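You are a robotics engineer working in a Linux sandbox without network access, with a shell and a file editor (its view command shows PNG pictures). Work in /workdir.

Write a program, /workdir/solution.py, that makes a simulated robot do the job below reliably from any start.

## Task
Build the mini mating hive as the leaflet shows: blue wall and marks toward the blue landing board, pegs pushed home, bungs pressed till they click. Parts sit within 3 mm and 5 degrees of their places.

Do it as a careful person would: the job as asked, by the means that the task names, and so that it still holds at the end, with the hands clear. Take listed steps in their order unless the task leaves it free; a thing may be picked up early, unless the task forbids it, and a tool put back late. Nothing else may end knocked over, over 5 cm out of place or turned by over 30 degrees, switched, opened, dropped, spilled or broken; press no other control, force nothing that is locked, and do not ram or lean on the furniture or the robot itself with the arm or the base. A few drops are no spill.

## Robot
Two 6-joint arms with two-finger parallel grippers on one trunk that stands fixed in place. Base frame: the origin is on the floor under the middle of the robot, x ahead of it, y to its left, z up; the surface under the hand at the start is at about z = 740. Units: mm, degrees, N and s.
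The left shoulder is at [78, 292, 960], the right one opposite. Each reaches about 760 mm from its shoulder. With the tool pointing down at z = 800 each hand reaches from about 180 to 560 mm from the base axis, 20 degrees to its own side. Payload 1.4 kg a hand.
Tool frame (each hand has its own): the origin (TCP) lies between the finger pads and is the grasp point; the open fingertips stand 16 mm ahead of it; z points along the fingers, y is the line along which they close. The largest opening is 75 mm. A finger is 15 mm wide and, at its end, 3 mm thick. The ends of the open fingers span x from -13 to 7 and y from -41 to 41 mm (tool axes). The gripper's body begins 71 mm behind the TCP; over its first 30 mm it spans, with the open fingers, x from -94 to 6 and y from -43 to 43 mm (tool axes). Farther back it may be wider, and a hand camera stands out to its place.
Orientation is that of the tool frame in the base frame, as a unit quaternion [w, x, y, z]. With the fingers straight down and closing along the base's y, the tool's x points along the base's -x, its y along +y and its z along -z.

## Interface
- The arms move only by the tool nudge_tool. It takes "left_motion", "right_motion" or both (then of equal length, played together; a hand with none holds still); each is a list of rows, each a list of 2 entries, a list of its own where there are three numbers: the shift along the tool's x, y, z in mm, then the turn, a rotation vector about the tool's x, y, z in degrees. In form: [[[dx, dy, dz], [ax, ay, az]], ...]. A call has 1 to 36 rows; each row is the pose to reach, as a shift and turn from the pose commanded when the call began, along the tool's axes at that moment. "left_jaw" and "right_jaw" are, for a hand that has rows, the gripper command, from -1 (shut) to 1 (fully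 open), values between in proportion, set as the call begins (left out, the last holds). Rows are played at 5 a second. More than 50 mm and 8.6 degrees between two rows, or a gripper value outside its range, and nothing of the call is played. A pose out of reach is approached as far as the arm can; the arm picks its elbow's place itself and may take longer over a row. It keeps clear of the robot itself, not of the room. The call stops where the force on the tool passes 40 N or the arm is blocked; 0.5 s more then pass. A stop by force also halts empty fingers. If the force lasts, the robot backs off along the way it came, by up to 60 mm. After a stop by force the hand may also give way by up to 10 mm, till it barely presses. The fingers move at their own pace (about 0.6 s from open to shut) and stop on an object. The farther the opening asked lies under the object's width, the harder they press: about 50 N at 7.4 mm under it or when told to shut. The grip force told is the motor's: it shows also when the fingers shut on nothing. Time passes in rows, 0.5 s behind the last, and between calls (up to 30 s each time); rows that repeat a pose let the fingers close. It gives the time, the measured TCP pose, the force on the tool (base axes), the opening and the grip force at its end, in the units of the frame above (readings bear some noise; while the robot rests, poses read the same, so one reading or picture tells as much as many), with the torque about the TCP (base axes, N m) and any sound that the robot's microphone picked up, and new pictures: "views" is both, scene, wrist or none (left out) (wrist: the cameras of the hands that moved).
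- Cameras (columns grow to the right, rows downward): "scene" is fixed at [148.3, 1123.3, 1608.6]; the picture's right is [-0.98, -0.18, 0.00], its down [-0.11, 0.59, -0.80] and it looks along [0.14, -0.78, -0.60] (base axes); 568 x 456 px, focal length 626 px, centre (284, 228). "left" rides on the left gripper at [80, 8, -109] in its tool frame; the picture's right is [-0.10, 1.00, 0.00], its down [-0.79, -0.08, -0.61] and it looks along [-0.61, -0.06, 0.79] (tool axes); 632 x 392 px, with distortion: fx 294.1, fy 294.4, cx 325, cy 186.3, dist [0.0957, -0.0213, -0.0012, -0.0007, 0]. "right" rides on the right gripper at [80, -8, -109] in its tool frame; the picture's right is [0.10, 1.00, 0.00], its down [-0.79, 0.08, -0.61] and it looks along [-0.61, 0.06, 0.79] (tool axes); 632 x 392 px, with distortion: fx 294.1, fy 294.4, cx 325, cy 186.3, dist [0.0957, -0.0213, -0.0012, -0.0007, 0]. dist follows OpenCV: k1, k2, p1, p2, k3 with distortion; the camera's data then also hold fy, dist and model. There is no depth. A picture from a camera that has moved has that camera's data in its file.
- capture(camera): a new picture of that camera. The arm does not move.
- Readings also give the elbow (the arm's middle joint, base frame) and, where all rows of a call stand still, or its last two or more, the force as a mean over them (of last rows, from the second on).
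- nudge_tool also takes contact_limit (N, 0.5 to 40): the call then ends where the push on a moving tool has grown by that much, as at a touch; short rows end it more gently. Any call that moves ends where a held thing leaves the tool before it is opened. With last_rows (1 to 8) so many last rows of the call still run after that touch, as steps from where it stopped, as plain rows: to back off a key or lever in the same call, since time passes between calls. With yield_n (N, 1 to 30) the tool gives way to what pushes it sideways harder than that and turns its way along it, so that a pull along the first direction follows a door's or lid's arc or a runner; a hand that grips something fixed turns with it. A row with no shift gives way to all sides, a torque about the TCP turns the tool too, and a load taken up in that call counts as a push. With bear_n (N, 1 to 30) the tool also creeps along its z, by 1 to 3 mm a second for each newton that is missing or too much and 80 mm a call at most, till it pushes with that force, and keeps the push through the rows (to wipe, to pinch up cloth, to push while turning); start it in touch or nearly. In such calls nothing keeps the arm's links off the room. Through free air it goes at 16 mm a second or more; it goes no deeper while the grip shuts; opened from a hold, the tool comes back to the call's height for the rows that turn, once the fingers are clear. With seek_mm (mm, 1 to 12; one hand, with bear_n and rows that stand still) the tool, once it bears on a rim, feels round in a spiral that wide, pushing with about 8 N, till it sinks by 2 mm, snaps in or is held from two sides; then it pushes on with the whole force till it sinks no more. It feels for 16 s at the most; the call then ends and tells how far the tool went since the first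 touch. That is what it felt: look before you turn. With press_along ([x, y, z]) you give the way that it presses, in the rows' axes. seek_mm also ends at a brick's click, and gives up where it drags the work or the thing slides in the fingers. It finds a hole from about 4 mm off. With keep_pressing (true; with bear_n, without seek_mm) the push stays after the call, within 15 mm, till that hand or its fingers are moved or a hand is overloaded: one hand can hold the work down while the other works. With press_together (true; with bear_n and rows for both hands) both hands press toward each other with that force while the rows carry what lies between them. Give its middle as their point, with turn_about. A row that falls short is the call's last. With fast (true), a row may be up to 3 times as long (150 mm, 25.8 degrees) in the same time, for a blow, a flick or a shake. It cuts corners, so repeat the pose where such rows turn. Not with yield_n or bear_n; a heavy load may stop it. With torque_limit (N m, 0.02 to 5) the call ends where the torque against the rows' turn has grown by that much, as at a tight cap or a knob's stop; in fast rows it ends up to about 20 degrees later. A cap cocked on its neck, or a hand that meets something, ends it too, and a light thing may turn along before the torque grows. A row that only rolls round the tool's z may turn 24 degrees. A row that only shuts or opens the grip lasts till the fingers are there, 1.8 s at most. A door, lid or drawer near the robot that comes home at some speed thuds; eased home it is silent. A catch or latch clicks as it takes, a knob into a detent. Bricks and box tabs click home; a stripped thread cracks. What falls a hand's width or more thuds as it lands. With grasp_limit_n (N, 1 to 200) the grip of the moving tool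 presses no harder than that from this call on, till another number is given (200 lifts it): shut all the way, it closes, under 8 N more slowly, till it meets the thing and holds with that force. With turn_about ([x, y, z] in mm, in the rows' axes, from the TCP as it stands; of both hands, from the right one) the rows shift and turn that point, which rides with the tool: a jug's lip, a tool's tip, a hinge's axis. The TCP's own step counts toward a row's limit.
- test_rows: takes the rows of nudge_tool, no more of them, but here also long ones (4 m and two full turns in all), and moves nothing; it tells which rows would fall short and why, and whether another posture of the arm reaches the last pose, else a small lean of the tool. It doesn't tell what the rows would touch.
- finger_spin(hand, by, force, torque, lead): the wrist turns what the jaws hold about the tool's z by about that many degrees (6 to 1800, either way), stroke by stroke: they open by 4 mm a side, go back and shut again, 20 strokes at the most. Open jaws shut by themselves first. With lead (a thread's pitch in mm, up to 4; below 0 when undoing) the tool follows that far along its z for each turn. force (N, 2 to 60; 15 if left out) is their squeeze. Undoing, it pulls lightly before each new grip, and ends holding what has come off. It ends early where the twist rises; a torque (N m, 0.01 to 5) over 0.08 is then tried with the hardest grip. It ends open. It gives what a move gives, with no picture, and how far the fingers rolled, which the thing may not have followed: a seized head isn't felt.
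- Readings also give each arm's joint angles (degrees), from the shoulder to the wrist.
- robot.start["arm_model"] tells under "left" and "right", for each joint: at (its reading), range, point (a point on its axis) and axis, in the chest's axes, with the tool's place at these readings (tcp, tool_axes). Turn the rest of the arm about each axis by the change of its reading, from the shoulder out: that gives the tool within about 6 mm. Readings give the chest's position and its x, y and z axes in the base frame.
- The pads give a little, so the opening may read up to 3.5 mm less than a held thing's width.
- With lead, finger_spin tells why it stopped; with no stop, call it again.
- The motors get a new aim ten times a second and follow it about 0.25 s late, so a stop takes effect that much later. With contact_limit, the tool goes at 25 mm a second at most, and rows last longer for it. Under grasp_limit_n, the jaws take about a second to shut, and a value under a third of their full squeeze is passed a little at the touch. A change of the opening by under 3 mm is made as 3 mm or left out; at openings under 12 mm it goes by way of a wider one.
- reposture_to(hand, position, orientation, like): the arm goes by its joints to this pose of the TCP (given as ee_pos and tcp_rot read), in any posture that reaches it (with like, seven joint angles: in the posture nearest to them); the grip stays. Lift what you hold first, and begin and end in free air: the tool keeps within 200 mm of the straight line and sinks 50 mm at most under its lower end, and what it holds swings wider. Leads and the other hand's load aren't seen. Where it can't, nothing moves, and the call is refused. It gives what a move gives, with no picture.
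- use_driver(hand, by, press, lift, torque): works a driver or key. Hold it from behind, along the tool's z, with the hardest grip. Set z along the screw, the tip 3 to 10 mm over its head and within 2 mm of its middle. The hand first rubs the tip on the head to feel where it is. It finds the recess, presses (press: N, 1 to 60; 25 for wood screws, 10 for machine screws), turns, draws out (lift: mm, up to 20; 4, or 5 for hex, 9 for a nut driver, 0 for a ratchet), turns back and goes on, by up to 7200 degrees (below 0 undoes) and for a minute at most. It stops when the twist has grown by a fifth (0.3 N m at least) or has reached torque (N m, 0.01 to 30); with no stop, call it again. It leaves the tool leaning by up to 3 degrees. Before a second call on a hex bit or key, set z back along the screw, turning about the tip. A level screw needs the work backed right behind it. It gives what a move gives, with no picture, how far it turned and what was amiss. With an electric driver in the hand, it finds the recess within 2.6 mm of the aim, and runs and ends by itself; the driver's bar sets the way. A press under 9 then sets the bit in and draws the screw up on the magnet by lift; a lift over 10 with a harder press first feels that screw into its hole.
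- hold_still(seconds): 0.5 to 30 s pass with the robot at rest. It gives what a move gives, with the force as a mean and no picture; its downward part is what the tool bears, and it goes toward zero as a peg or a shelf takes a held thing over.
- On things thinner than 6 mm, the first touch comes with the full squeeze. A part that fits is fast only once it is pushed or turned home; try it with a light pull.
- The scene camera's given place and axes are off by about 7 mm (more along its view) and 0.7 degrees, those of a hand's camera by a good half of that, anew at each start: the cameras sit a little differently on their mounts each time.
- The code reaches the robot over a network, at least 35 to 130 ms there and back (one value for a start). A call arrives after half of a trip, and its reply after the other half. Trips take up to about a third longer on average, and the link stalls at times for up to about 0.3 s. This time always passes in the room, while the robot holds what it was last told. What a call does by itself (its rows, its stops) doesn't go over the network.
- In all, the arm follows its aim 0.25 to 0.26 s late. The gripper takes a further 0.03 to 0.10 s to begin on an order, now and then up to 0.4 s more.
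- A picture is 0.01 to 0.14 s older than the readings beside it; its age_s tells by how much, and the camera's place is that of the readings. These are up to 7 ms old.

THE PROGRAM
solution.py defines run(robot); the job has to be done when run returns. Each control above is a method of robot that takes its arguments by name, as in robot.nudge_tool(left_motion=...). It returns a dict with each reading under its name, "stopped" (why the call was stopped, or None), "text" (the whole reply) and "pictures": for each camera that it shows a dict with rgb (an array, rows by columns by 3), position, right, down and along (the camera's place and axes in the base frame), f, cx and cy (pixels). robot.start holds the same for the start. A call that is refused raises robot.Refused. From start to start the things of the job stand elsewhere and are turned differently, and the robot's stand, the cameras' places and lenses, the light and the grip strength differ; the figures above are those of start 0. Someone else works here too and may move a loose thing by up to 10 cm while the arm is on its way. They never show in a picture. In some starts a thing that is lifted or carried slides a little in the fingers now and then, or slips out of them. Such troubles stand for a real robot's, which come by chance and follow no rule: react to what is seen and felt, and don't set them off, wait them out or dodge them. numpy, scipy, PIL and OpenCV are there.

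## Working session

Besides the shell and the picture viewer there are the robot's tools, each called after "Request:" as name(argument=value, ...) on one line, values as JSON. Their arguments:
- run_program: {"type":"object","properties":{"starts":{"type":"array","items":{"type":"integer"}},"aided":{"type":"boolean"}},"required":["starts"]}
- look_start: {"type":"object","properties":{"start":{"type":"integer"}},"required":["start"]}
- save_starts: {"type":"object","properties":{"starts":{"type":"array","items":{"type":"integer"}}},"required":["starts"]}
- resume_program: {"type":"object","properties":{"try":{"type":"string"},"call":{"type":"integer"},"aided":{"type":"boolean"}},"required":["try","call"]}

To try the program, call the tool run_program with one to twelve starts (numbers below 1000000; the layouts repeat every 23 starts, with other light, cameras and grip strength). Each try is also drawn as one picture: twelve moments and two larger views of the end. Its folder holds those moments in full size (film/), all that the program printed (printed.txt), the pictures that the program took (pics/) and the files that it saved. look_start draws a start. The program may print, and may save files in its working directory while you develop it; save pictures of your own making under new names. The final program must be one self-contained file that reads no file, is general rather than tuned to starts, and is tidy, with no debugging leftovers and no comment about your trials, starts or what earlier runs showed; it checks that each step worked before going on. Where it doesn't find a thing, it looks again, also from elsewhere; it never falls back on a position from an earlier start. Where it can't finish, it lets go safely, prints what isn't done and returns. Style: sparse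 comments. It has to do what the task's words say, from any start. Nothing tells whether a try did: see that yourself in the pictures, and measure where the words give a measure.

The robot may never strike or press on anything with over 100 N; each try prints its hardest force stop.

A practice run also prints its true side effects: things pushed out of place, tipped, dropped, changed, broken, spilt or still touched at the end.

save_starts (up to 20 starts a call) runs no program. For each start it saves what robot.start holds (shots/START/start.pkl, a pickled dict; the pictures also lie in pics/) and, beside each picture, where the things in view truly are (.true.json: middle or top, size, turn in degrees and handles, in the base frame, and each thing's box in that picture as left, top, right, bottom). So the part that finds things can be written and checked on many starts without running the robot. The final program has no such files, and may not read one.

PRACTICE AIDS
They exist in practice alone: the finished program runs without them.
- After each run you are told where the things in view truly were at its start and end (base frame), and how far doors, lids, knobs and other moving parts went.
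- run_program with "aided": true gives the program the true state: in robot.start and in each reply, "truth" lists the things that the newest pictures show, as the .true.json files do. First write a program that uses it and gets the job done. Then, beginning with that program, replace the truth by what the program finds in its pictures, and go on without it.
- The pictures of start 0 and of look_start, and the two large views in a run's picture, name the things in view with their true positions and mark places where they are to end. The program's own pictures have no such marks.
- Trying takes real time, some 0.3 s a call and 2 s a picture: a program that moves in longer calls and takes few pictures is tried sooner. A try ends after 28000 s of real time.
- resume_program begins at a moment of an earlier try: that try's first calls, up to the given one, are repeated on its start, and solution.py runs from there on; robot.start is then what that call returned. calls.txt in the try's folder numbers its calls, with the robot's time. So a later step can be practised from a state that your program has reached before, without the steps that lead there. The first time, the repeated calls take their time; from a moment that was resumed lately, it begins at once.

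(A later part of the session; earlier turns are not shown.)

```bash
cd /workdir && cat src/c_parts.py src/g_space.py src/z_log.py src/t13.py
```

```text
PLY, BURNT, RACK, PINE = (228, 200, 170), (45, 30, 22), (185, 130, 85), (235, 220, 175)
BLUE, GREEN, ORANGE, YELLOW, WHITE = (60, 120, 200), (50, 125, 60), (190, 100, 25), (230, 200, 55), (215, 213, 210)
RED, BRICK, STEEL, GLASS, BLACK, WAX = (205, 50, 48), (195, 90, 60), (100, 100, 102), (112, 110, 102), (38, 38, 40), (180, 140, 35)
PRINT, GREY = (205, 200, 195), (90, 90, 91)
NOTCHES = (-75, -41, -7, 27)
COLLARS = ((-58, 0), (74, 30))


def floor_shape():
    slots = [rect(x0, x1, y - 2.8, y + 2.8) for x0, x1 in ((-78.4, -41.6), (8.6, 31.4)) for y in (60, -60)]
    outline, shape = rect(-125, 125, -85, 85), Shape()
    shape.prism("z", 10, 15, outline, PLY, BURNT, slots + [rect(-74.8, 26.8, -35.8, 35.8), rect(58.25, 98.75, -41.75, 41.75)])
    shape.prism("z", 0, 10, outline, PLY, BURNT, slots + [rect(-66, 18, -27, 27)])
    for x0, x1, top in ((-125, -74.8, 15), (-74.8, -66, 10), (18, 26.8, 10), (26.8, 58, 15), (58, 99, 10), (99, 125, 15)):
        shape.block(x0, x1, -42, 42, 0, top)
    for s in (1, -1):
        shape.block(-125, 125, s * 35.8, s * 85, 0, 15).block(-66, 18, s * 27, s * 35.8, 0, 10)
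    return shape.box(-150, -125, -45, 45, 0, 15, BLUE, BURNT).done()


def cut(x, half, z0, z1, flare, depth):
    """Outline of a slot from its mouth at z0 to z1, from low x to high x."""
    neck = z0 + np.sign(z1 - z0) * depth
    return [(x - half - flare, z0), (x - half, neck), (x - half, z1), (x + half, z1), (x + half, neck), (x + half + flare, z0)]


def long_wall_shape():
    notches = [p for x in NOTCHES for p in cut(x, 6.45, 114, 106.5, 1.8, 3.5)]
    slots = [cut(x, 2.8, 114, 63.6, 2.4, 4) for x in (-102.5, 54.5, 102.5)]
    tabs = [p for x, w in ((20, 11), (-60, 18)) for p in ((x + w, 14), (x + w, 4), (x + w - 3, 0), (x - w + 3, 0), (x - w, 4), (x - w, 14))]
    outline = [(-118, 14), (-118, 114), *slots[0], *notches, *slots[1], *slots[2], (118, 114), (118, 14), *tabs]
    shape = Shape().prism("y", -2.5, 2.5, outline, PLY, BURNT).block(-118, 118, -2.5, 2.5, 14, 106.5)
    for x0, x1 in ((-118, -81.5), (33.5, 118)):
        shape.block(x0, x1, -2.5, 2.5, 106.5, 114)
    for x in NOTCHES[:3]:
        shape.block(x + 6.5, x + 27.5, -2.5, 2.5, 106.5, 114).grip("x")
    shape.block(-78, -42, -2.5, 2.5, 0, 14).grip("x").block(9, 31, -2.5, 2.5, 0, 14).grip("x")
    return shape.grip("y", -118, 118, -2.5, 2.5, 14, 110).done()


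def cross_wall_outline(middle):
    return [(-75.5, 100), (-75.5, 0), *cut(-60, 2.8, 0, 50, 1.5, 5), *middle, *cut(60, 2.8, 0, 50, 1.5, 5), (75.5, 0), (75.5, 100)]


def end_wall_shape(colour):
    outline = cross_wall_outline([(-11.8, 0), (-11.8, 16.2), (11.8, 16.2), (11.8, 0)]) + mirrored([(14, 100), (14, 119), (11, 123)])
    shape = Shape().prism("y", -2.5, 2.5, outline, colour, BURNT, [rect(-5.7, 5.7, 107.4, 114.6)])
    for s in (1, -1):
        guide = [(s * x, y) for x, y in ((23.3, -2.5), (29, -2.5), (29, -9.5), (16, -9.5), (16, -7.8), (23.3, -7.8))]
        shape.prism("z", 0, 50, guide, PLY)
    shape.block(-75.5, 75.5, -2.5, 2.5, 0, 100).grip("y").block(-14, 14, -2.5, 2.5, 100, 123).grip("xy")
    return shape.block(-29, 29, -9.5, -2.5, 0, 50).done()


def partition_shape():
    gaps = [rect(s * 4, s * 44, z - 2.5, z + 2.5) for s in (1, -1) for z in (63.4, 73.6, 83.8)]
    return Shape().prism("y", -2.5, 2.5, cross_wall_outline([]), ORANGE, BURNT, gaps).block(-75.5, 75.5, -2.5, 2.5, 0, 100).grip("y").done(HALF_TURN)


def screen_shape():
    gaps = [rect(x - 1.35, x + 1.35, s * 8, s * 26) for x in range(-39, 40, 6) for s in (1, -1)]
    shape = Shape().prism("z", 0, 3.4, rect(-50, 50, -35, 35), STEEL, holes=gaps).block(-50, 50, -35, 35, 0, 3.4).grip("z")
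    return shape.box(-25, 25, -3.8, 3.8, 3.4, 20, STEEL).grip("y").done(HALF_TURN)


def cup_shape():
    shape = Shape().prism("z", 0, 97, rect(-40.5, 40.5, -19, 19), WHITE, holes=[rect(-38.4, 38.4, -16.9, 16.9)], top=rect(-41, 41, -19.5, 19.5))
    for s in (1, -1):
        shape.block(s * 38.4, s * 41, -19.5, 19.5, 0, 97).grip("x").block(-41, 41, s * 16.9, s * 19.5, 0, 97).grip("y")
    return shape.block(-41, 41, -19.5, 19.5, 0, 2.6).grip("y", -41, 41, -19.5, 19.5, 0, 97).done(HALF_TURN)


def ladder_shape():
    shape = Shape().box(-36.5, 36.5, -15.5, 15.5, 0, 3, BLACK).grip("y")
    return shape.box(-33.2, 33.2, -2, 2, 3, 99, BLACK).grip("y").done(HALF_TURN)


def frame_shape():
    shape = Shape().box(-56.5, 56.5, -9, 9, 64, 76, PINE).grip("yz").box(-45, 45, -8, 8, 0, 5, PINE).box(-45, 45, -.8, .8, 5, 64, WAX)
    for s in (1, -1):
        shape.box(s * 56.5, s * 65.5, -6, 6, 70, 76, PINE).box(s * 45, s * 51, -8, 8, 0, 64, PINE).grip("xy")
    return shape.done(HALF_TURN)


def slide_shape(colour):
    vents = [rect(-11, 11, z - 1.5, z + 1.5) for z in (6.5, 12.5)] if colour == YELLOW else []
    shape = Shape().prism("y", -1.5, 1.5, mirrored([(17.5, 0), (20, 3), (20, 96)]), colour, holes=vents).block(-20, 20, -1.5, 1.5, 0, 96).grip("xy")
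    return shape.box(-7, 7, -18.3, -1.5, 73, 96, colour).grip("x").done()


def top_plate(length, width, thickness, face, edge, holes):
    slots = [rect(x - 3.2, x + 3.2, -14.7, 14.7) for x in (-102.5, 102.5)]
    shape = Shape().prism("z", 0, thickness, rect(-length, length, -width, width), face, edge, slots + holes)
    return shape.block(-length, length, -width, width, 0, thickness).mark("z", thickness, 1, ring(-92, -45, 15, 6), BLUE)


def cover_shape():
    shape = top_plate(113, 67.5, 3, GLASS, GLASS, [])
    for x, y in COLLARS:
        shape.prism("z", 3, 23, ring(x, y, 14.1), WHITE, GLASS, [ring(x, y, 10.4)]).block(x - 14, x + 14, y - 14, y + 14, 3, 23).grip("xy")
    return shape.done()


def lid_shape():
    return top_plate(125, 75, 5, PLY, BURNT, [ring(x, y, 15.6) for x, y in COLLARS]).box(-21.6, 27.6, -7.5, 7.5, 5, 27, BRICK).grip("xy").done()


def peg_shape():
    shape = Shape().prism("z", 0, 5.5, [(0, -5), (15, -5), (23.5, -3.1), (23.5, 3.1), (15, 5), (0, 5)], BRICK).block(0, 23.5, -5, 5, 0, 5.5).grip("yz")
    return shape.box(-15.5, 0, -10, 10, 0, 20, BRICK).grip("xyz").done()


def bung_shape():
    shape = Shape().prism("z", 0, 14.2, ring(0, 0, 16.5), RED).prism("z", -12, 0, ring(0, 0, 8.3), RED, top=ring(0, 0, 9.8))
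    return shape.block(-16.5, 16.5, -16.5, 16.5, 0, 14.2).grip("x").block(-9, 9, -9, 9, -12, 0).grip("x").done(range(0, 360, 18))


def small_rack_shape():
    shape = Shape().box(-24, 140, -44, 44, 0, 10, RACK).block(40, 76, -44, 44, 10, 25)
    for y, s in itertools.product((26, -20), (1, -1)):
        shape.box(-17, 17, y + s * 3.8, y + s * 9, 10, 50, RACK)
    return shape.prism("z", 10, 25, rect(40, 76, -44, 44), RACK, holes=[rect(47.5, 68.5, y - 10.5, y + 10.5) for y in (23, -23)]).done()


def rack_shape(length, rim, pitch, count, post):
    shape, (x0, x1, y0, y1, top) = Shape().box(-length, length, -rim, (count - 1) * pitch + rim, 0, 10, RACK), post
    for k, sx, sy in itertools.product(range(count), (1, -1), (1, -1)):
        shape.box(sx * x0, sx * x1, k * pitch + sy * y0, k * pitch + sy * y1, 10, top, RACK)
    return shape.done()


def leaflet_shape():
    return Shape().prism("y", 0, 3, rect(-210, 210, 0, 297), PRINT).block(-210, 210, 0, 60, 0, 297).done()


def room_shape(table):
    """What surrounds a table with this outline, and the robot's own plate and shoulders."""
    shape = Shape().prism("z", TABLE_Z - 3, TABLE_Z - 2, rect(-900, 2500, -2500, 2500), GREY, holes=[table])
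    shape.box(-160, 163, -440, 440, 790, 857, GREY).block(10, 110, 250, 350, 857, 1000).block(10, 110, -350, -250, 857, 1000)
    return shape.block(0, 1200, -1200, 1200, TABLE_Z - 200, TABLE_Z).done()

# ---------------------------------------------------------------- room to move (boxes: their poses and half sizes)

MM_PER_DEGREE = np.array([8, 8, 7, 4, 3.5, 2.5])
LINK_BLOCKS = {1: extent(-42, 42, -45, 45, 140, 300), 2: extent(-42, 245, -42, 42, -38, 95), 3: extent(-75, 75, -42, 42, -110, 40)}
HAND_BLOCKS = np.array([extent(-97, 9, -47, 47, -104, -64), extent(-82, -6, -38, 38, -170, -104),
                        extent(-6, 62, -24, 24, -160, -104), extent(58, 104, -28, 28, -142, -90)])


def finger_blocks():
    z, back, _, outer = np.array(FINGER[::-1]).T
    cuts = [16, 11, 4, -8, -18, -28, -38, -70]
    return np.array([extent(np.interp(low, z, back), 6.5, 0, np.interp(low, z, outer), low, high) for high, low in zip(cuts, cuts[1:])])


FINGER_BLOCKS = finger_blocks()


def placed(T, blocks):
    boxes = np.repeat(T[..., None, :, :], blocks.shape[-2], -3)
    boxes[..., :3, 3] += (T[..., None, :3, :3] @ blocks[..., :3, None])[..., 0]
    return boxes, np.broadcast_to(blocks[..., 3:], boxes.shape[:-2] + (3,))


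def joined(boxes):
    return np.concatenate([T for T, _ in boxes], -3), np.concatenate([half for _, half in boxes], -2)


def hand_boxes(T, opening):
    finger = FINGER_BLOCKS + np.asarray(opening)[..., None, None] * [0, .5, 0, 0, 0, 0]
    return joined([placed(T, finger), placed(T, finger * [1, -1, 1, 1, 1, 1]), placed(T, HAND_BLOCKS)])


def arm_boxes(arm, q, opening, load=None):
    """Boxes of an arm at these motor angles; load is (shape, its pose in the tool)."""
    frames = [arm.base() @ frame for frame in links(arm.side, arm.true_angles(q, 0))]
    boxes = [hand_boxes(frames[6], opening)] + [placed(frames[k], block[None]) for k, block in LINK_BLOCKS.items()]
    return joined(boxes + ([placed(frames[6] @ load[1], load[0].blocks)] if load else []))


def separation(A, a, B, b):
    """The widest gap between pairs of boxes along any separating axis; negative where they overlap."""
    M = inv(A) @ B
    R, Q, t, i, j = M[:, :3, :3], abs(M[:, :3, :3]), M[:, :3, 3:], [1, 2, 0], [2, 0, 1]
    a, b = a[:, :, None], b[:, None, :]
    faces_a = abs(t) - a - (Q * b).sum(2, keepdims=True)
    faces_b = abs((t * R).sum(1, keepdims=True)) - b - (Q * a).sum(1, keepdims=True)
    edges = abs(t[:, j] * R[:, i] - t[:, i] * R[:, j]) - a[:, i] * Q[:, j] - a[:, j] * Q[:, i] - b[:, :, i] * Q[:, :, j] - b[:, :, j] * Q[:, :, i]
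    edges = np.where(Q < .999, edges / np.sqrt(np.maximum(1 - Q * Q, 1e-3)), -1e3)
    return np.maximum(np.maximum(faces_a, faces_b), edges).max((1, 2), initial=-1e3)


def clearance(movers, obstacles, reach=30.):
    """For each row of moving boxes the least gap to the obstacles, up to the reach."""
    (A, a), (B, b), result = movers, obstacles, np.full(len(movers[0]), float(reach))
    span = (abs(B[:, :3, :3]) @ b[..., None])[..., 0] + reach
    for first in range(0, len(A), 200):
        T, half = A[first:first + 200].reshape(-1, 4, 4), a[first:first + 200].reshape(-1, 3)
        size = (abs(T[:, :3, :3]) @ half[..., None])[..., 0]
        low, high = T[:, :3, 3] - size, T[:, :3, 3] + size
        near = np.flatnonzero(((B[:, :3, 3] + span > np.fmin.reduce(low)) & (B[:, :3, 3] - span < np.fmax.reduce(high))).all(1))
        touching = True
        for k in range(3):
            touching = touching & (B[near, k, 3] + span[near, k] > low[:, k, None]) & (B[near, k, 3] - span[near, k] < high[:, k, None])
        i, j = np.nonzero(touching)
        np.minimum.at(result, first + i // A.shape[1], separation(T[i], half[i], B[near[j]], b[near[j]]))
    return result


def strain(q):
    """How awkward a posture is; infinite where the arm cannot hold it."""
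    spare = np.minimum(q - np.maximum(Q_MIN, [-120, -45, 26, -90, 20, -120]), np.minimum(Q_MAX, [120, 120, 170, 90, 160, 120]) - q)
    cost = (np.maximum(1 - spare / [20, 20, 25, 8, 25, 15], 0) ** 2).sum(-1) + (abs(q[..., 4] - 90) / 70) ** 2
    return np.where((spare > .5).all(-1), cost, np.inf)


def find_path(side, start, goal, room):
    """Postures from start to goal between which straight moves keep clear; room gives the clearance of postures."""
    ends = np.array([start, goal])
    cramped = room(ends)

    def free(q):
        ramps = .7 * cramped - 1 + margin / 120 * cdist(q * MM_PER_DEGREE, ends * MM_PER_DEGREE)
        return room(q) >= np.minimum(ramps.min(1), margin)

    def passable(a, b):
        q = np.linspace(a, b, int(norm((a - b) * MM_PER_DEGREE) / 14) + 3)[1:-1]
        return free(q[len(q) // 6::len(q) // 3 + 1]).all() and free(q).all()

    for count, margin in ((150, 22), (400, 20), (600, 13)):
        if passable(start, goal):
            return ends
        along, size = np.clip(rng.uniform(-.5, 1.5, (count, 1)), 0, 1), rng.uniform(0, count / 250, (count, 1))
        Ts = forward(side, start + along * (goal - start))
        Ts[:, :3, 3] += rng.normal(size=(count, 3)) * 60 * size + rng.uniform(10, 180, (count, 1)) * UP
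        nodes = inverse(side, Ts) + rng.normal(size=(count, 6)) * [4, 4, 6, 14, 12, 18] * size
        nodes[:, 3] = np.minimum(nodes[:, 3], 84)
        nodes = nodes[strain(nodes) < 3]
        nodes = np.vstack([ends, nodes[free(nodes)]])
        lengths, proven = cdist(nodes * MM_PER_DEGREE, nodes * MM_PER_DEGREE) ** 1.15 + 150, set()
        for _ in range(count):
            previous, path = dijkstra(lengths, indices=0, return_predecessors=True)[1], [1]
            if previous[1] < 0:
                break
            while path[0]:
                path.insert(0, previous[path[0]])
            for a, b in zip(path, path[1:]):
                if (a, b) not in proven and not passable(nodes[a], nodes[b]):
                    lengths[a, b] = lengths[b, a] = 0
                    break
                proven.add((a, b))
            else:
                return nodes[path]
    return None


# ---------------------------------------------------------------- grasps

PAD = np.array([(x, 0, z) for z in np.arange(15, -14, -2.) for x in np.arange(5.5, -26, -2) if x > -5.8 - .75 * (16 - z)])
HAND_CORNERS = np.array([(6.5, 0, 16), (-9, 0, 16), (-97, 47, -64), (9, 47, -64), (104, 28, -90)]).T
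FINGER_PLAY, HOVER = 9.5, 55.


def backed(distance):
    return pose([0, 0, -distance])


@functools.lru_cache(None)
def grasps_of(shape):
    """Tool poses in the part's frame, with the width they pinch and a cost for how badly they hold."""
    poses, widths, costs = [], [], []
    for (axis, block), angle, flip in itertools.product(shape.grips, range(0, 360, 15), (1, -1)):
        centre, half, y = block[:3], block[3:], np.eye(3)[axis] * flip
        z = rot(np.eye(3)[axis] * angle) @ np.eye(3)[axis - 1]
        x = np.cross(y, z)
        across = abs(x) @ half
        for offset in np.linspace(-across, across, 2 * int(np.clip(across / 3.5, 2, 7)) + 1)[1:-1]:
            line = centre + offset * x + np.arange(-150, 150.)[:, None] * z
            inside = line[(abs(line - centre) <= half + .01).all(1)]
            for depth in [d for d in (4, 8, 12, 17, 25) if d < len(inside) + 6 and (d > 4 or len(inside) < 8 or half[axis] > 8)]:
                T = pose(inside[0] + (depth - 16) * z, np.c_[x, y, z])
                touch = apply(T, PAD)
                touch = touch[(abs(touch - centre) <= half + .01).all(1)]
                if len(touch) >= 7:
                    lever = norm(touch.mean(0) - shape.weight_centre)
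                    poses.append(T)
                    widths.append(2 * half[axis])
                    costs.append(14 / len(touch) + 2 / norm(touch.std(0)) + (lever / 70) ** 2 + .15 * (angle % 90 > 0))
    poses, widths, costs = np.array(poses), np.array(widths), np.array(costs)
    room = np.min([clearance(hand_boxes(poses @ backed(d), widths + FINGER_PLAY), placed(np.eye(4), shape.blocks), 3) for d in (0, 15, 35)], 0)
    keep = (room > 1.2) & (costs < 5)
    return poses[keep], widths[keep], costs[keep]


def reach_costs(hand, tools, widths, out):
    """The strain of holding a part with the tool at these poses, of backing off, and of moving the part by out."""
    x, y, z, height = (tools[..., 2, k, None] for k in range(4))
    lowest = (height + x * HAND_CORNERS[0] + z * HAND_CORNERS[2] - abs(y) * np.maximum(HAND_CORNERS[1], (widths[:, None] + FINGER_PLAY) / 2 + 3)).min(-1)
    costs, chosen = np.full(lowest.shape, np.inf), (lowest > TABLE_Z + .8) & (z[..., 0] < .5)
    costs[chosen] = strain(hand.angles_for(tools[chosen]))
    chosen = np.isfinite(costs)
    costs[chosen] += (strain(hand.angles_for(tools[chosen] @ backed(HOVER))) + strain(hand.angles_for(pose(out) @ tools[chosen]))) / 3
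    return costs


def crowding(hand, tools, widths, out, obstacles):
    """A cost for how little room the hand has at these poses and on its ways to them."""
    room = np.full(len(tools), 8.)
    for ahead, back, extra in ((0, 0, 0), (0, 18, 1), (0, HOVER, 6), (.4, 0, 1), (1, 0, 3)):
        alive = np.flatnonzero(room > .8)
        q = hand.angles_for(pose(ahead * np.asarray(out)) @ tools[alive] @ backed(back))
        room[alive] = np.minimum(room[alive], clearance(arm_boxes(hand, q, widths[alive] + FINGER_PLAY), obstacles, 8 + extra) - extra)
    return np.where(room > .8, 3 / np.maximum(room, .8) - .375, np.inf)


def hold_costs(hand, Ts, poses, widths, out, obstacles, extra=0):
    """For each grasp the least cost over these alternative poses of the part, and which pose has it."""
    tools = Ts[:, None] @ poses
    costs = reach_costs(hand, tools, widths, out) + np.reshape(extra, (-1, 1))
    i, j = np.nonzero(np.isfinite(costs))
    costs[i, j] += crowding(hand, tools[i, j], widths[j], out, obstacles)
    return costs.min(0), costs.argmin(0)

import pickle, time, os, traceback
DEV = dict(n=0, t=0., file=None, cpu=time.process_time())


def say(*a):
    if DEV["file"] is None:
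        DEV["file"] = open(DEV.get("path", "dev.txt"), "w")
    print(f"{DEV['n']:4d} {DEV['t']:5.0f}", *a, file=DEV["file"], flush=True)


def short(b):
    return "".join(w[:3] for w in b.name.split()[:1]) + (b.name[-4] if "rack" in b.name else "") + str(b.world.bodies.index(b) - 6 if b.name in ("long wall", "frame", "peg", "bung") else "")


class Logged:
    def __init__(self, robot, first=0):
        self.robot, self.file, self.start = robot, open("log.pk", "wb"), robot.start
        DEV["n"] = first
        self.note("start", {}, robot.start)

    def note(self, name, kw, o):
        o = dict(o)
        o["pictures"] = {k: {a: b for a, b in p.items() if a != "rgb"} for k, p in o.get("pictures", {}).items()}
        o.update(n=DEV["n"], call=name, kw=kw)
        DEV["t"] = o.get("t", DEV["t"])
        text = o.get("text", "")
        extra = [l for l in text.split("\n") if l and not l.startswith(("t: ", "left_", "right_", "chest ", "left joints", "right joints"))]
        if o.get("stopped") or extra and name != "start":
            say("   !!", o.get("stopped"), str(extra)[:300])
        pickle.dump(o, self.file)
        self.file.flush()

    def __getattr__(self, name):
        f = getattr(self.robot, name)
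        if name == "Refused":
            return f

        def call(*a, **kw):
            o = f(*a, **kw)
            DEV["n"] += 1
            self.note(name, kw, o)
            return o
        return call


def state_of(B):
    things = B.hands + B.world.bodies
    ix = lambda x: None if x is None else things.index(x)
    return dict(P=B.world.P, n=DEV["n"], outline=B.outline, certainty={ix(k): v for k, v in B.certainty.items()}, unfilled=len(B.unfilled),
                seated={ix(k): v for k, v in B.seated.items()}, samples=[B.samples.get(h) for h in B.hands],
                bodies=[(ix(b.parent), b.local, b.known) for b in B.world.bodies],
                hands=[{**{k: v for k, v in h.__dict__.items() if k not in ("world", "robot", "load", "reply", "cached")}, "load": ix(h.load)} for h in B.hands])


def checkpoint(B):
    pickle.dump({**state_of(B), "samples": [v and v.__dict__ for v in state_of(B)["samples"]]}, open(f"cp{DEV['n']}.pk", "wb"))
    say("CHECKPOINT", len(SEATS) - len(B.unfilled), "cpu", round(time.process_time() - DEV["cpu"]), "rss", __import__("resource").getrusage(0).ru_maxrss // 1024)


def load_state(B, s):
    things = B.hands + B.world.bodies
    at = lambda k: None if k is None else things[k]
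    B.world.P, B.outline = s["P"], s["outline"]
    B.room.shape = room_shape(B.outline)
    B.certainty = {at(k): v for k, v in s["certainty"].items()}
    B.unfilled, B.seated = list(SEATS[len(SEATS) - s["unfilled"]:]), {at(k): v for k, v in s["seated"].items()}
    for b, (p, T, known) in zip(B.world.bodies, s["bodies"]):
        b.parent, b.local, b.known = at(p), T, known
    for h, d, v in zip(B.hands, s["hands"], s["samples"]):
        h.__dict__.update({**d, "load": at(d["load"]), "cached": None})
        B.samples[h] = View.__new__(View)
        B.samples[h].__dict__.update(v)
    DEV["n"] = s["n"]


def resume(B):
    import glob
    q = np.r_[B.hands[0].q, B.hands[1].q]
    best = min(((abs(np.r_[s["hands"][0]["q"], s["hands"][1]["q"]] - q).max(), -int(f.split("/")[-2][:3]), f) for f in glob.glob("/workdir/runs/0[12][0-9]*/cp*.pk") + glob.glob("/workdir/runs/0[3-9]*/cp*.pk") + glob.glob("/workdir/runs/1*/cp*.pk")
                if int(f.split("/")[-2][:3]) >= 19 for s in [pickle.load(open(f, "rb"))]))
    load_state(B, pickle.load(open(best[2], "rb")))
    say("resumed", best)

SKIP = ()
def dev_build(B):
    if len(B.unfilled) == len(SEATS):
        try: B.clear_site()
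        except Trouble as e: say("FAIL clear", e)
        checkpoint(B)
    failed = []
    while B.unfilled:
        seat = B.unfilled[0]
        if seat.name in SKIP:
            B.unfilled.pop(0); continue
        try:
            B.fill(seat); say("DONE", seat.name); checkpoint(B)
        except Trouble as e:
            say("FAIL", seat.name, e); failed.append(seat.name)
            if "wall" in seat.name or len(failed) > 3: break
            for h in B.hands:
                if h.load:
                    try: B.recover(None); B.bring(h.load, seat, True)
                    except Trouble as e: say("FAIL aside", e); return failed
            B.unfilled.pop(0)
    return failed
def run(robot):
    B = Builder(Logged(robot)); failed = None
    try:
        if robot.start["t"] > 5: resume(B)
        else: B.survey(); checkpoint(B)
        failed = dev_build(B)
    except Exception as e:
        say(traceback.format_exc()); print(repr(e))
    print("seated", len(B.seated), "failed", failed, "cpu", round(time.process_time()))
```

```bash
cd /workdir && cat src/a_geom.py src/b_shape.py
```

```text
"""Builds the mini mating hive with two arms and their hand cameras."""
import collections
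import functools
import itertools

import cv2
import numpy as np
from scipy.sparse.csgraph import dijkstra
from scipy.spatial import ConvexHull
from scipy.spatial.distance import cdist
from scipy.spatial.transform import Rotation

cv2.setNumThreads(1)

# ---------------------------------------------------------------- geometry (mm, degrees)

RAD = np.pi / 180
TABLE_Z = 740.
NEWTON_PER_MM3 = 6e-6
UP = np.array([0., 0., 1.])
norm = np.linalg.norm


def unit(v):
    return np.asarray(v, float) / (norm(v) + 1e-12)


def skew(v):
    return np.array([[0, -v[2], v[1]], [v[2], 0, -v[0]], [-v[1], v[0], 0]])


def rot(v):
    return cv2.Rodrigues(np.array(v, float) * RAD)[0]


def rotvec(R):
    return Rotation.from_matrix(R).as_rotvec(degrees=True)


def rx(a):
    return rot([a, 0, 0])


def ry(a):
    return rot([0, a, 0])


def rz(a):
    return rot([0, 0, a])


def pose(p=(0, 0, 0), R=None):
    T = np.eye(4)
    T[:3, 3] = p
    if R is not None:
        T[:3, :3] = R
    return T


def inv(T):
    out = np.zeros_like(T)
    out[..., :3, :3] = np.swapaxes(T[..., :3, :3], -1, -2)
    out[..., :3, 3] = -(out[..., :3, :3] @ T[..., :3, 3:])[..., 0]
    out[..., 3, 3] = 1
    return out


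def apply(T, points):
    return np.asarray(points) @ T[:3, :3].T + T[:3, 3]


def twist(x):
    return pose(x[:3], rot(x[3:]))


def untwist(T):
    return np.r_[T[:3, 3], rotvec(T[:3, :3])]


def adjoint(T):
    A = np.zeros((6, 6))
    A[:3, :3] = A[3:, 3:] = T[:3, :3]
    A[:3, 3:] = skew(T[:3, 3]) @ T[:3, :3] * RAD
    return A


def gap(A, B):
    d = untwist(inv(A) @ B)
    return norm(d[:3]), norm(d[3:])


def blend(A, B, share):
    return A @ twist(untwist(inv(A) @ B) * share)


def heading(v):
    return np.arctan2(v[1], v[0]) / RAD


def quaternion_matrix(q):
    return Rotation.from_quat([q[1], q[2], q[3], q[0]]).as_matrix()


# ---------------------------------------------------------------- kinematics (side: left 1, right -1)

DOWN = np.diag([-1., 1., -1.])
Q_MIN = np.array([-148., -88, 2, -88, 2, -118])
Q_MAX = np.array([173., 118, 175, 88, 178, 118])
UPPER_ARM, FOREARM, FOREARM_ANGLE = 264., np.hypot(245, 60), heading([245, 60])
JOINT_AXES = [2, 1, 1, 1, 0, 2]
TOOL = pose([-44, 0, -166.3], DOWN)


def joint_signs(side):
    return np.array([-side, 1, 1, 1, side, side])


def links(side, q):
    """Frames of the six links and the tool, for one posture or an array of them."""
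    angles = (np.asarray(q, float) - [0, 0, 90, 90, 90, 0]) * joint_signs(side) * RAD
    shifts = [(60, 300 * side, 960), (20, 0, 0), (0, 0, UPPER_ARM), (245, 0, 60), (0, 0, -74), (0, 0, 0)]
    frames, T = [], np.eye(4)
    for j, (axis, shift) in enumerate(zip(JOINT_AXES, shifts)):
        step = np.empty(angles.shape[:-1] + (4, 4))
        step[...] = pose(shift)
        a, b = (axis + 1) % 3, (axis + 2) % 3
        step[..., a, a] = step[..., b, b] = np.cos(angles[..., j])
        step[..., b, a] = np.sin(angles[..., j])
        step[..., a, b] = -step[..., b, a]
        T = T @ step
        frames.append(T)
    return frames + [T @ TOOL]


def forward(side, q):
    return links(side, q)[-1]


def inverse(side, T):
    """Joint angles for one tool pose or an array of them; NaN where the arm is too short."""
    R = T[..., :3, :3]
    wrist = T[..., :3, 3] - 166.3 * R[..., 2] - 44 * R[..., 0] - [60, 300 * side, 960]
    turn = np.arctan2(wrist[..., 1], wrist[..., 0])
    c, s = np.cos(turn)[..., None], np.sin(turn)[..., None]
    M = R @ DOWN
    ahead, across = c * M[..., 0, :] + s * M[..., 1, :], c * M[..., 1, :] - s * M[..., 0, :]
    roll = -np.arcsin(np.clip(across[..., 2], -1, 1))
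    pitch = np.arctan2(ahead[..., 2], M[..., 2, 2])
    spin = np.arctan2(across[..., 0], across[..., 1])
    x = np.hypot(wrist[..., 0], wrist[..., 1]) - 20 + 74 * np.sin(pitch)
    z = wrist[..., 2] + 74 * np.cos(pitch)
    with np.errstate(invalid="ignore"):
        bend = np.arccos((x * x + z * z - UPPER_ARM ** 2 - FOREARM ** 2) / (2 * UPPER_ARM * FOREARM))
    shoulder = (np.arctan2(x, z) - np.arctan2(FOREARM * np.sin(bend), UPPER_ARM + FOREARM * np.cos(bend))) / RAD
    elbow = bend / RAD + FOREARM_ANGLE
    return np.stack([-side * turn / RAD, shoulder, elbow, pitch / RAD + 180 - shoulder - elbow,
                     90 + side * roll / RAD, side * spin / RAD], -1)


def joint_twists(side, q):
    """World twist for one degree of each joint, as columns."""
    frames = np.array(links(side, q)[:6])
    axes = frames[range(6), :3, JOINT_AXES] * joint_signs(side)[:, None]
    return np.vstack([np.cross(frames[:, :3, 3], axes).T * RAD, axes.T])


def camera_mount(side):
    right, along = unit([-.0972 * side, .9953, 0]), np.array([-.6096, -.0595 * side, .7905])
    along = unit(along - right * (right @ along))
    return pose([80.1, 8.1 * side, -108.7], np.c_[right, np.cross(along, right), along])


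# ---------------------------------------------------------------- shapes

AXIS_ORDER = {"z": [0, 1, 2], "y": [0, 2, 1], "x": [2, 0, 1]}
HALF_TURN = (0, 180)


def rect(x0, x1, y0, y1):
    return [(x0, y0), (x1, y0), (x1, y1), (x0, y1)]


def ring(x, y, radius, n=20, start=0):
    return [(x + radius * np.cos(a), y + radius * np.sin(a)) for a in (start + np.arange(n) * 360 / n) * RAD]


def mirrored(half):
    return half + [(-a, b) for a, b in half[::-1]]


def extent(x0, x1, y0, y1, z0, z1):
    return np.array([x0 + x1, y0 + y1, z0 + z1, abs(x1 - x0), abs(y1 - y0), abs(z1 - z0)]) / 2


class Shape:
    """Coloured faces for the cameras, a few blocks for collision tests and places to pinch."""

    def __init__(self, outline_only=False):
        self.vertices, self.faces, self.edges, self.blocks, self.grips = [], [], [], [], []
        self.outline_only = outline_only

    def add_loop(self, points, height, axis):
        first = len(self.vertices)
        self.vertices += [np.array([a, b, height], float)[AXIS_ORDER[axis]] for a, b in points]
        return list(range(first, len(self.vertices)))

    def add_face(self, loops, normal, colour, lift=0.):
        self.faces.append((loops, normal, colour, lift))
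        return len(self.faces) - 1

    def prism(self, axis, h0, h1, outline, cap, side=None, holes=(), top=None):
        order, lower, upper = AXIS_ORDER[axis], [], []
        bottom_face, top_face = self.add_face(lower, -UP[order], cap), self.add_face(upper, UP[order], cap)
        for k, points in enumerate([outline, *holes]):
            a, b = self.add_loop(points, h0, axis), self.add_loop(top if top and not k else points, h1, axis)
            lower.append(a)
            upper.append(b)
            P, V, walls = np.array(points, float), self.vertices, []
            outward = np.sign(np.sum(P[:, 0] * np.roll(P[:, 1], -1) - P[:, 1] * np.roll(P[:, 0], -1))) * (-1 if k else 1)
            for i in range(len(P)):
                j = (i + 1) % len(P)
                normal = unit(skew(V[a[j]] - V[a[i]]) @ (V[b[i]] - V[a[i]]))
                normal *= outward * np.sign(normal @ np.array([P[j, 1] - P[i, 1], P[i, 0] - P[j, 0], 0])[order])
                walls.append(self.add_face([[a[i], a[j], b[j], b[i]]], normal, side or cap))
                self.edges += [(a[i], a[j], bottom_face, walls[i]), (b[i], b[j], top_face, walls[i])]
            self.edges += [(a[i], b[i], walls[i - 1], walls[i]) for i in range(len(P))]
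        return self

    def block(self, x0, x1, y0, y1, z0, z1):
        self.blocks.append(extent(x0, x1, y0, y1, z0, z1))
        return self

    def grip(self, axes, *bounds):
        """The last block, or one with these bounds, can be pinched along these axes."""
        self.grips += [("xyz".index(axis), extent(*bounds) if bounds else self.blocks[-1]) for axis in axes]
        return self

    def box(self, x0, x1, y0, y1, z0, z1, cap, side=None):
        return self.prism("z", z0, z1, rect(x0, x1, y0, y1), cap, side).block(x0, x1, y0, y1, z0, z1)

    def mark(self, axis, height, sign, points, colour):
        loop = self.add_loop(points, height, axis)
        face = self.add_face([loop], sign * UP[AXIS_ORDER[axis]], colour, .2)
        self.edges += [(loop[i - 1], loop[i], face, face) for i in range(len(loop))]
        return self

    def done(self, turns=(0,)):
        """The shape looks the same after these turns about its z."""
        self.turns = np.array([pose(R=rz(a)) for a in turns])
        self.vertices, self.edges, self.blocks = np.array(self.vertices), np.array(self.edges), np.array(self.blocks)
        self.normals, self.colours, self.lifts = (np.array([f[k] for f in self.faces], float) for k in (1, 2, 3))
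        self.anchors = self.vertices[[f[0][0][0] for f in self.faces]]
        self.corners = np.concatenate([f[0][0] for f in self.faces])
        self.first_corners = np.cumsum([0] + [len(f[0][0]) for f in self.faces[:-1]])
        a, b = self.edges[:, 2], self.edges[:, 3]
        self.rounded = ((self.normals[a] * self.normals[b]).sum(1) > .9) & (a != b)
        self.centre = (self.vertices.min(0) + self.vertices.max(0)) / 2
        self.radius = norm(self.vertices - self.centre, axis=1).max()
        weights = 8 * self.blocks[:, 3:].prod(1) * NEWTON_PER_MM3
        self.weight, self.weight_centre = weights.sum(), np.average(self.blocks[:, :3], 0, weights)
        return self

    def rests(self):
        """Poses in which it lies on the table, each with the angle at which it would tip, steadiest first."""
        hull, found = ConvexHull(self.vertices), []
        for down, offset in zip(hull.equations[:, :3], hull.equations[:, 3]):
            if all(T[2, :3] @ down > -.995 for T, _ in found):
                R = Rotation.align_vectors([-UP], [down])[0].as_matrix()
                foot = (self.vertices[self.vertices @ down + offset > -.3] - self.weight_centre) @ R.T
                margin = cv2.pointPolygonTest(cv2.convexHull(foot[:, :2].astype(np.float32)), (0, 0), True)
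                found.append((pose((TABLE_Z - offset) * UP - R @ self.weight_centre * [1, 1, 0], R), heading([-foot[0, 2], margin])))
        return sorted([rest for rest in found if rest[1] > 5], key=lambda rest: -rest[1])


TABLE, DARK = (128, 82, 55), (45, 43, 44)
# z, back x, inner y, outer y
FINGER = [(16, -5.8, 0, 3.1), (-8.3, -24, 0, 6.8), (-37.2, -50.9, 2, 18.6), (-48.8, -80, 2.5, 23.5), (-62.4, -88, 2.5, 23.6)]


def gripper_shape(side, opening):
    shape, half = Shape(outline_only=True), opening / 2
    for sign in (1, -1):
        cuts = [rect(6.5, back, sign * (half + inner), sign * (half + outer)) for _, back, inner, outer in FINGER]
        for k in range(len(FINGER) - 1):
            shape.prism("z", FINGER[k + 1][0], FINGER[k][0], cuts[k + 1], DARK, top=cuts[k])
    shape.box(-6.5, 6.5, side * (half - 35.1), side * (half + 23.6), -69.7, -62.9, DARK)
    shape.box(-60, 6.5, side * (half + 2.5), side * (half + 23.6), -69.7, -62.4, DARK)
    return shape.box(-85, -3, -38.6, 38.6, -100, -68.5, DARK).done()
```

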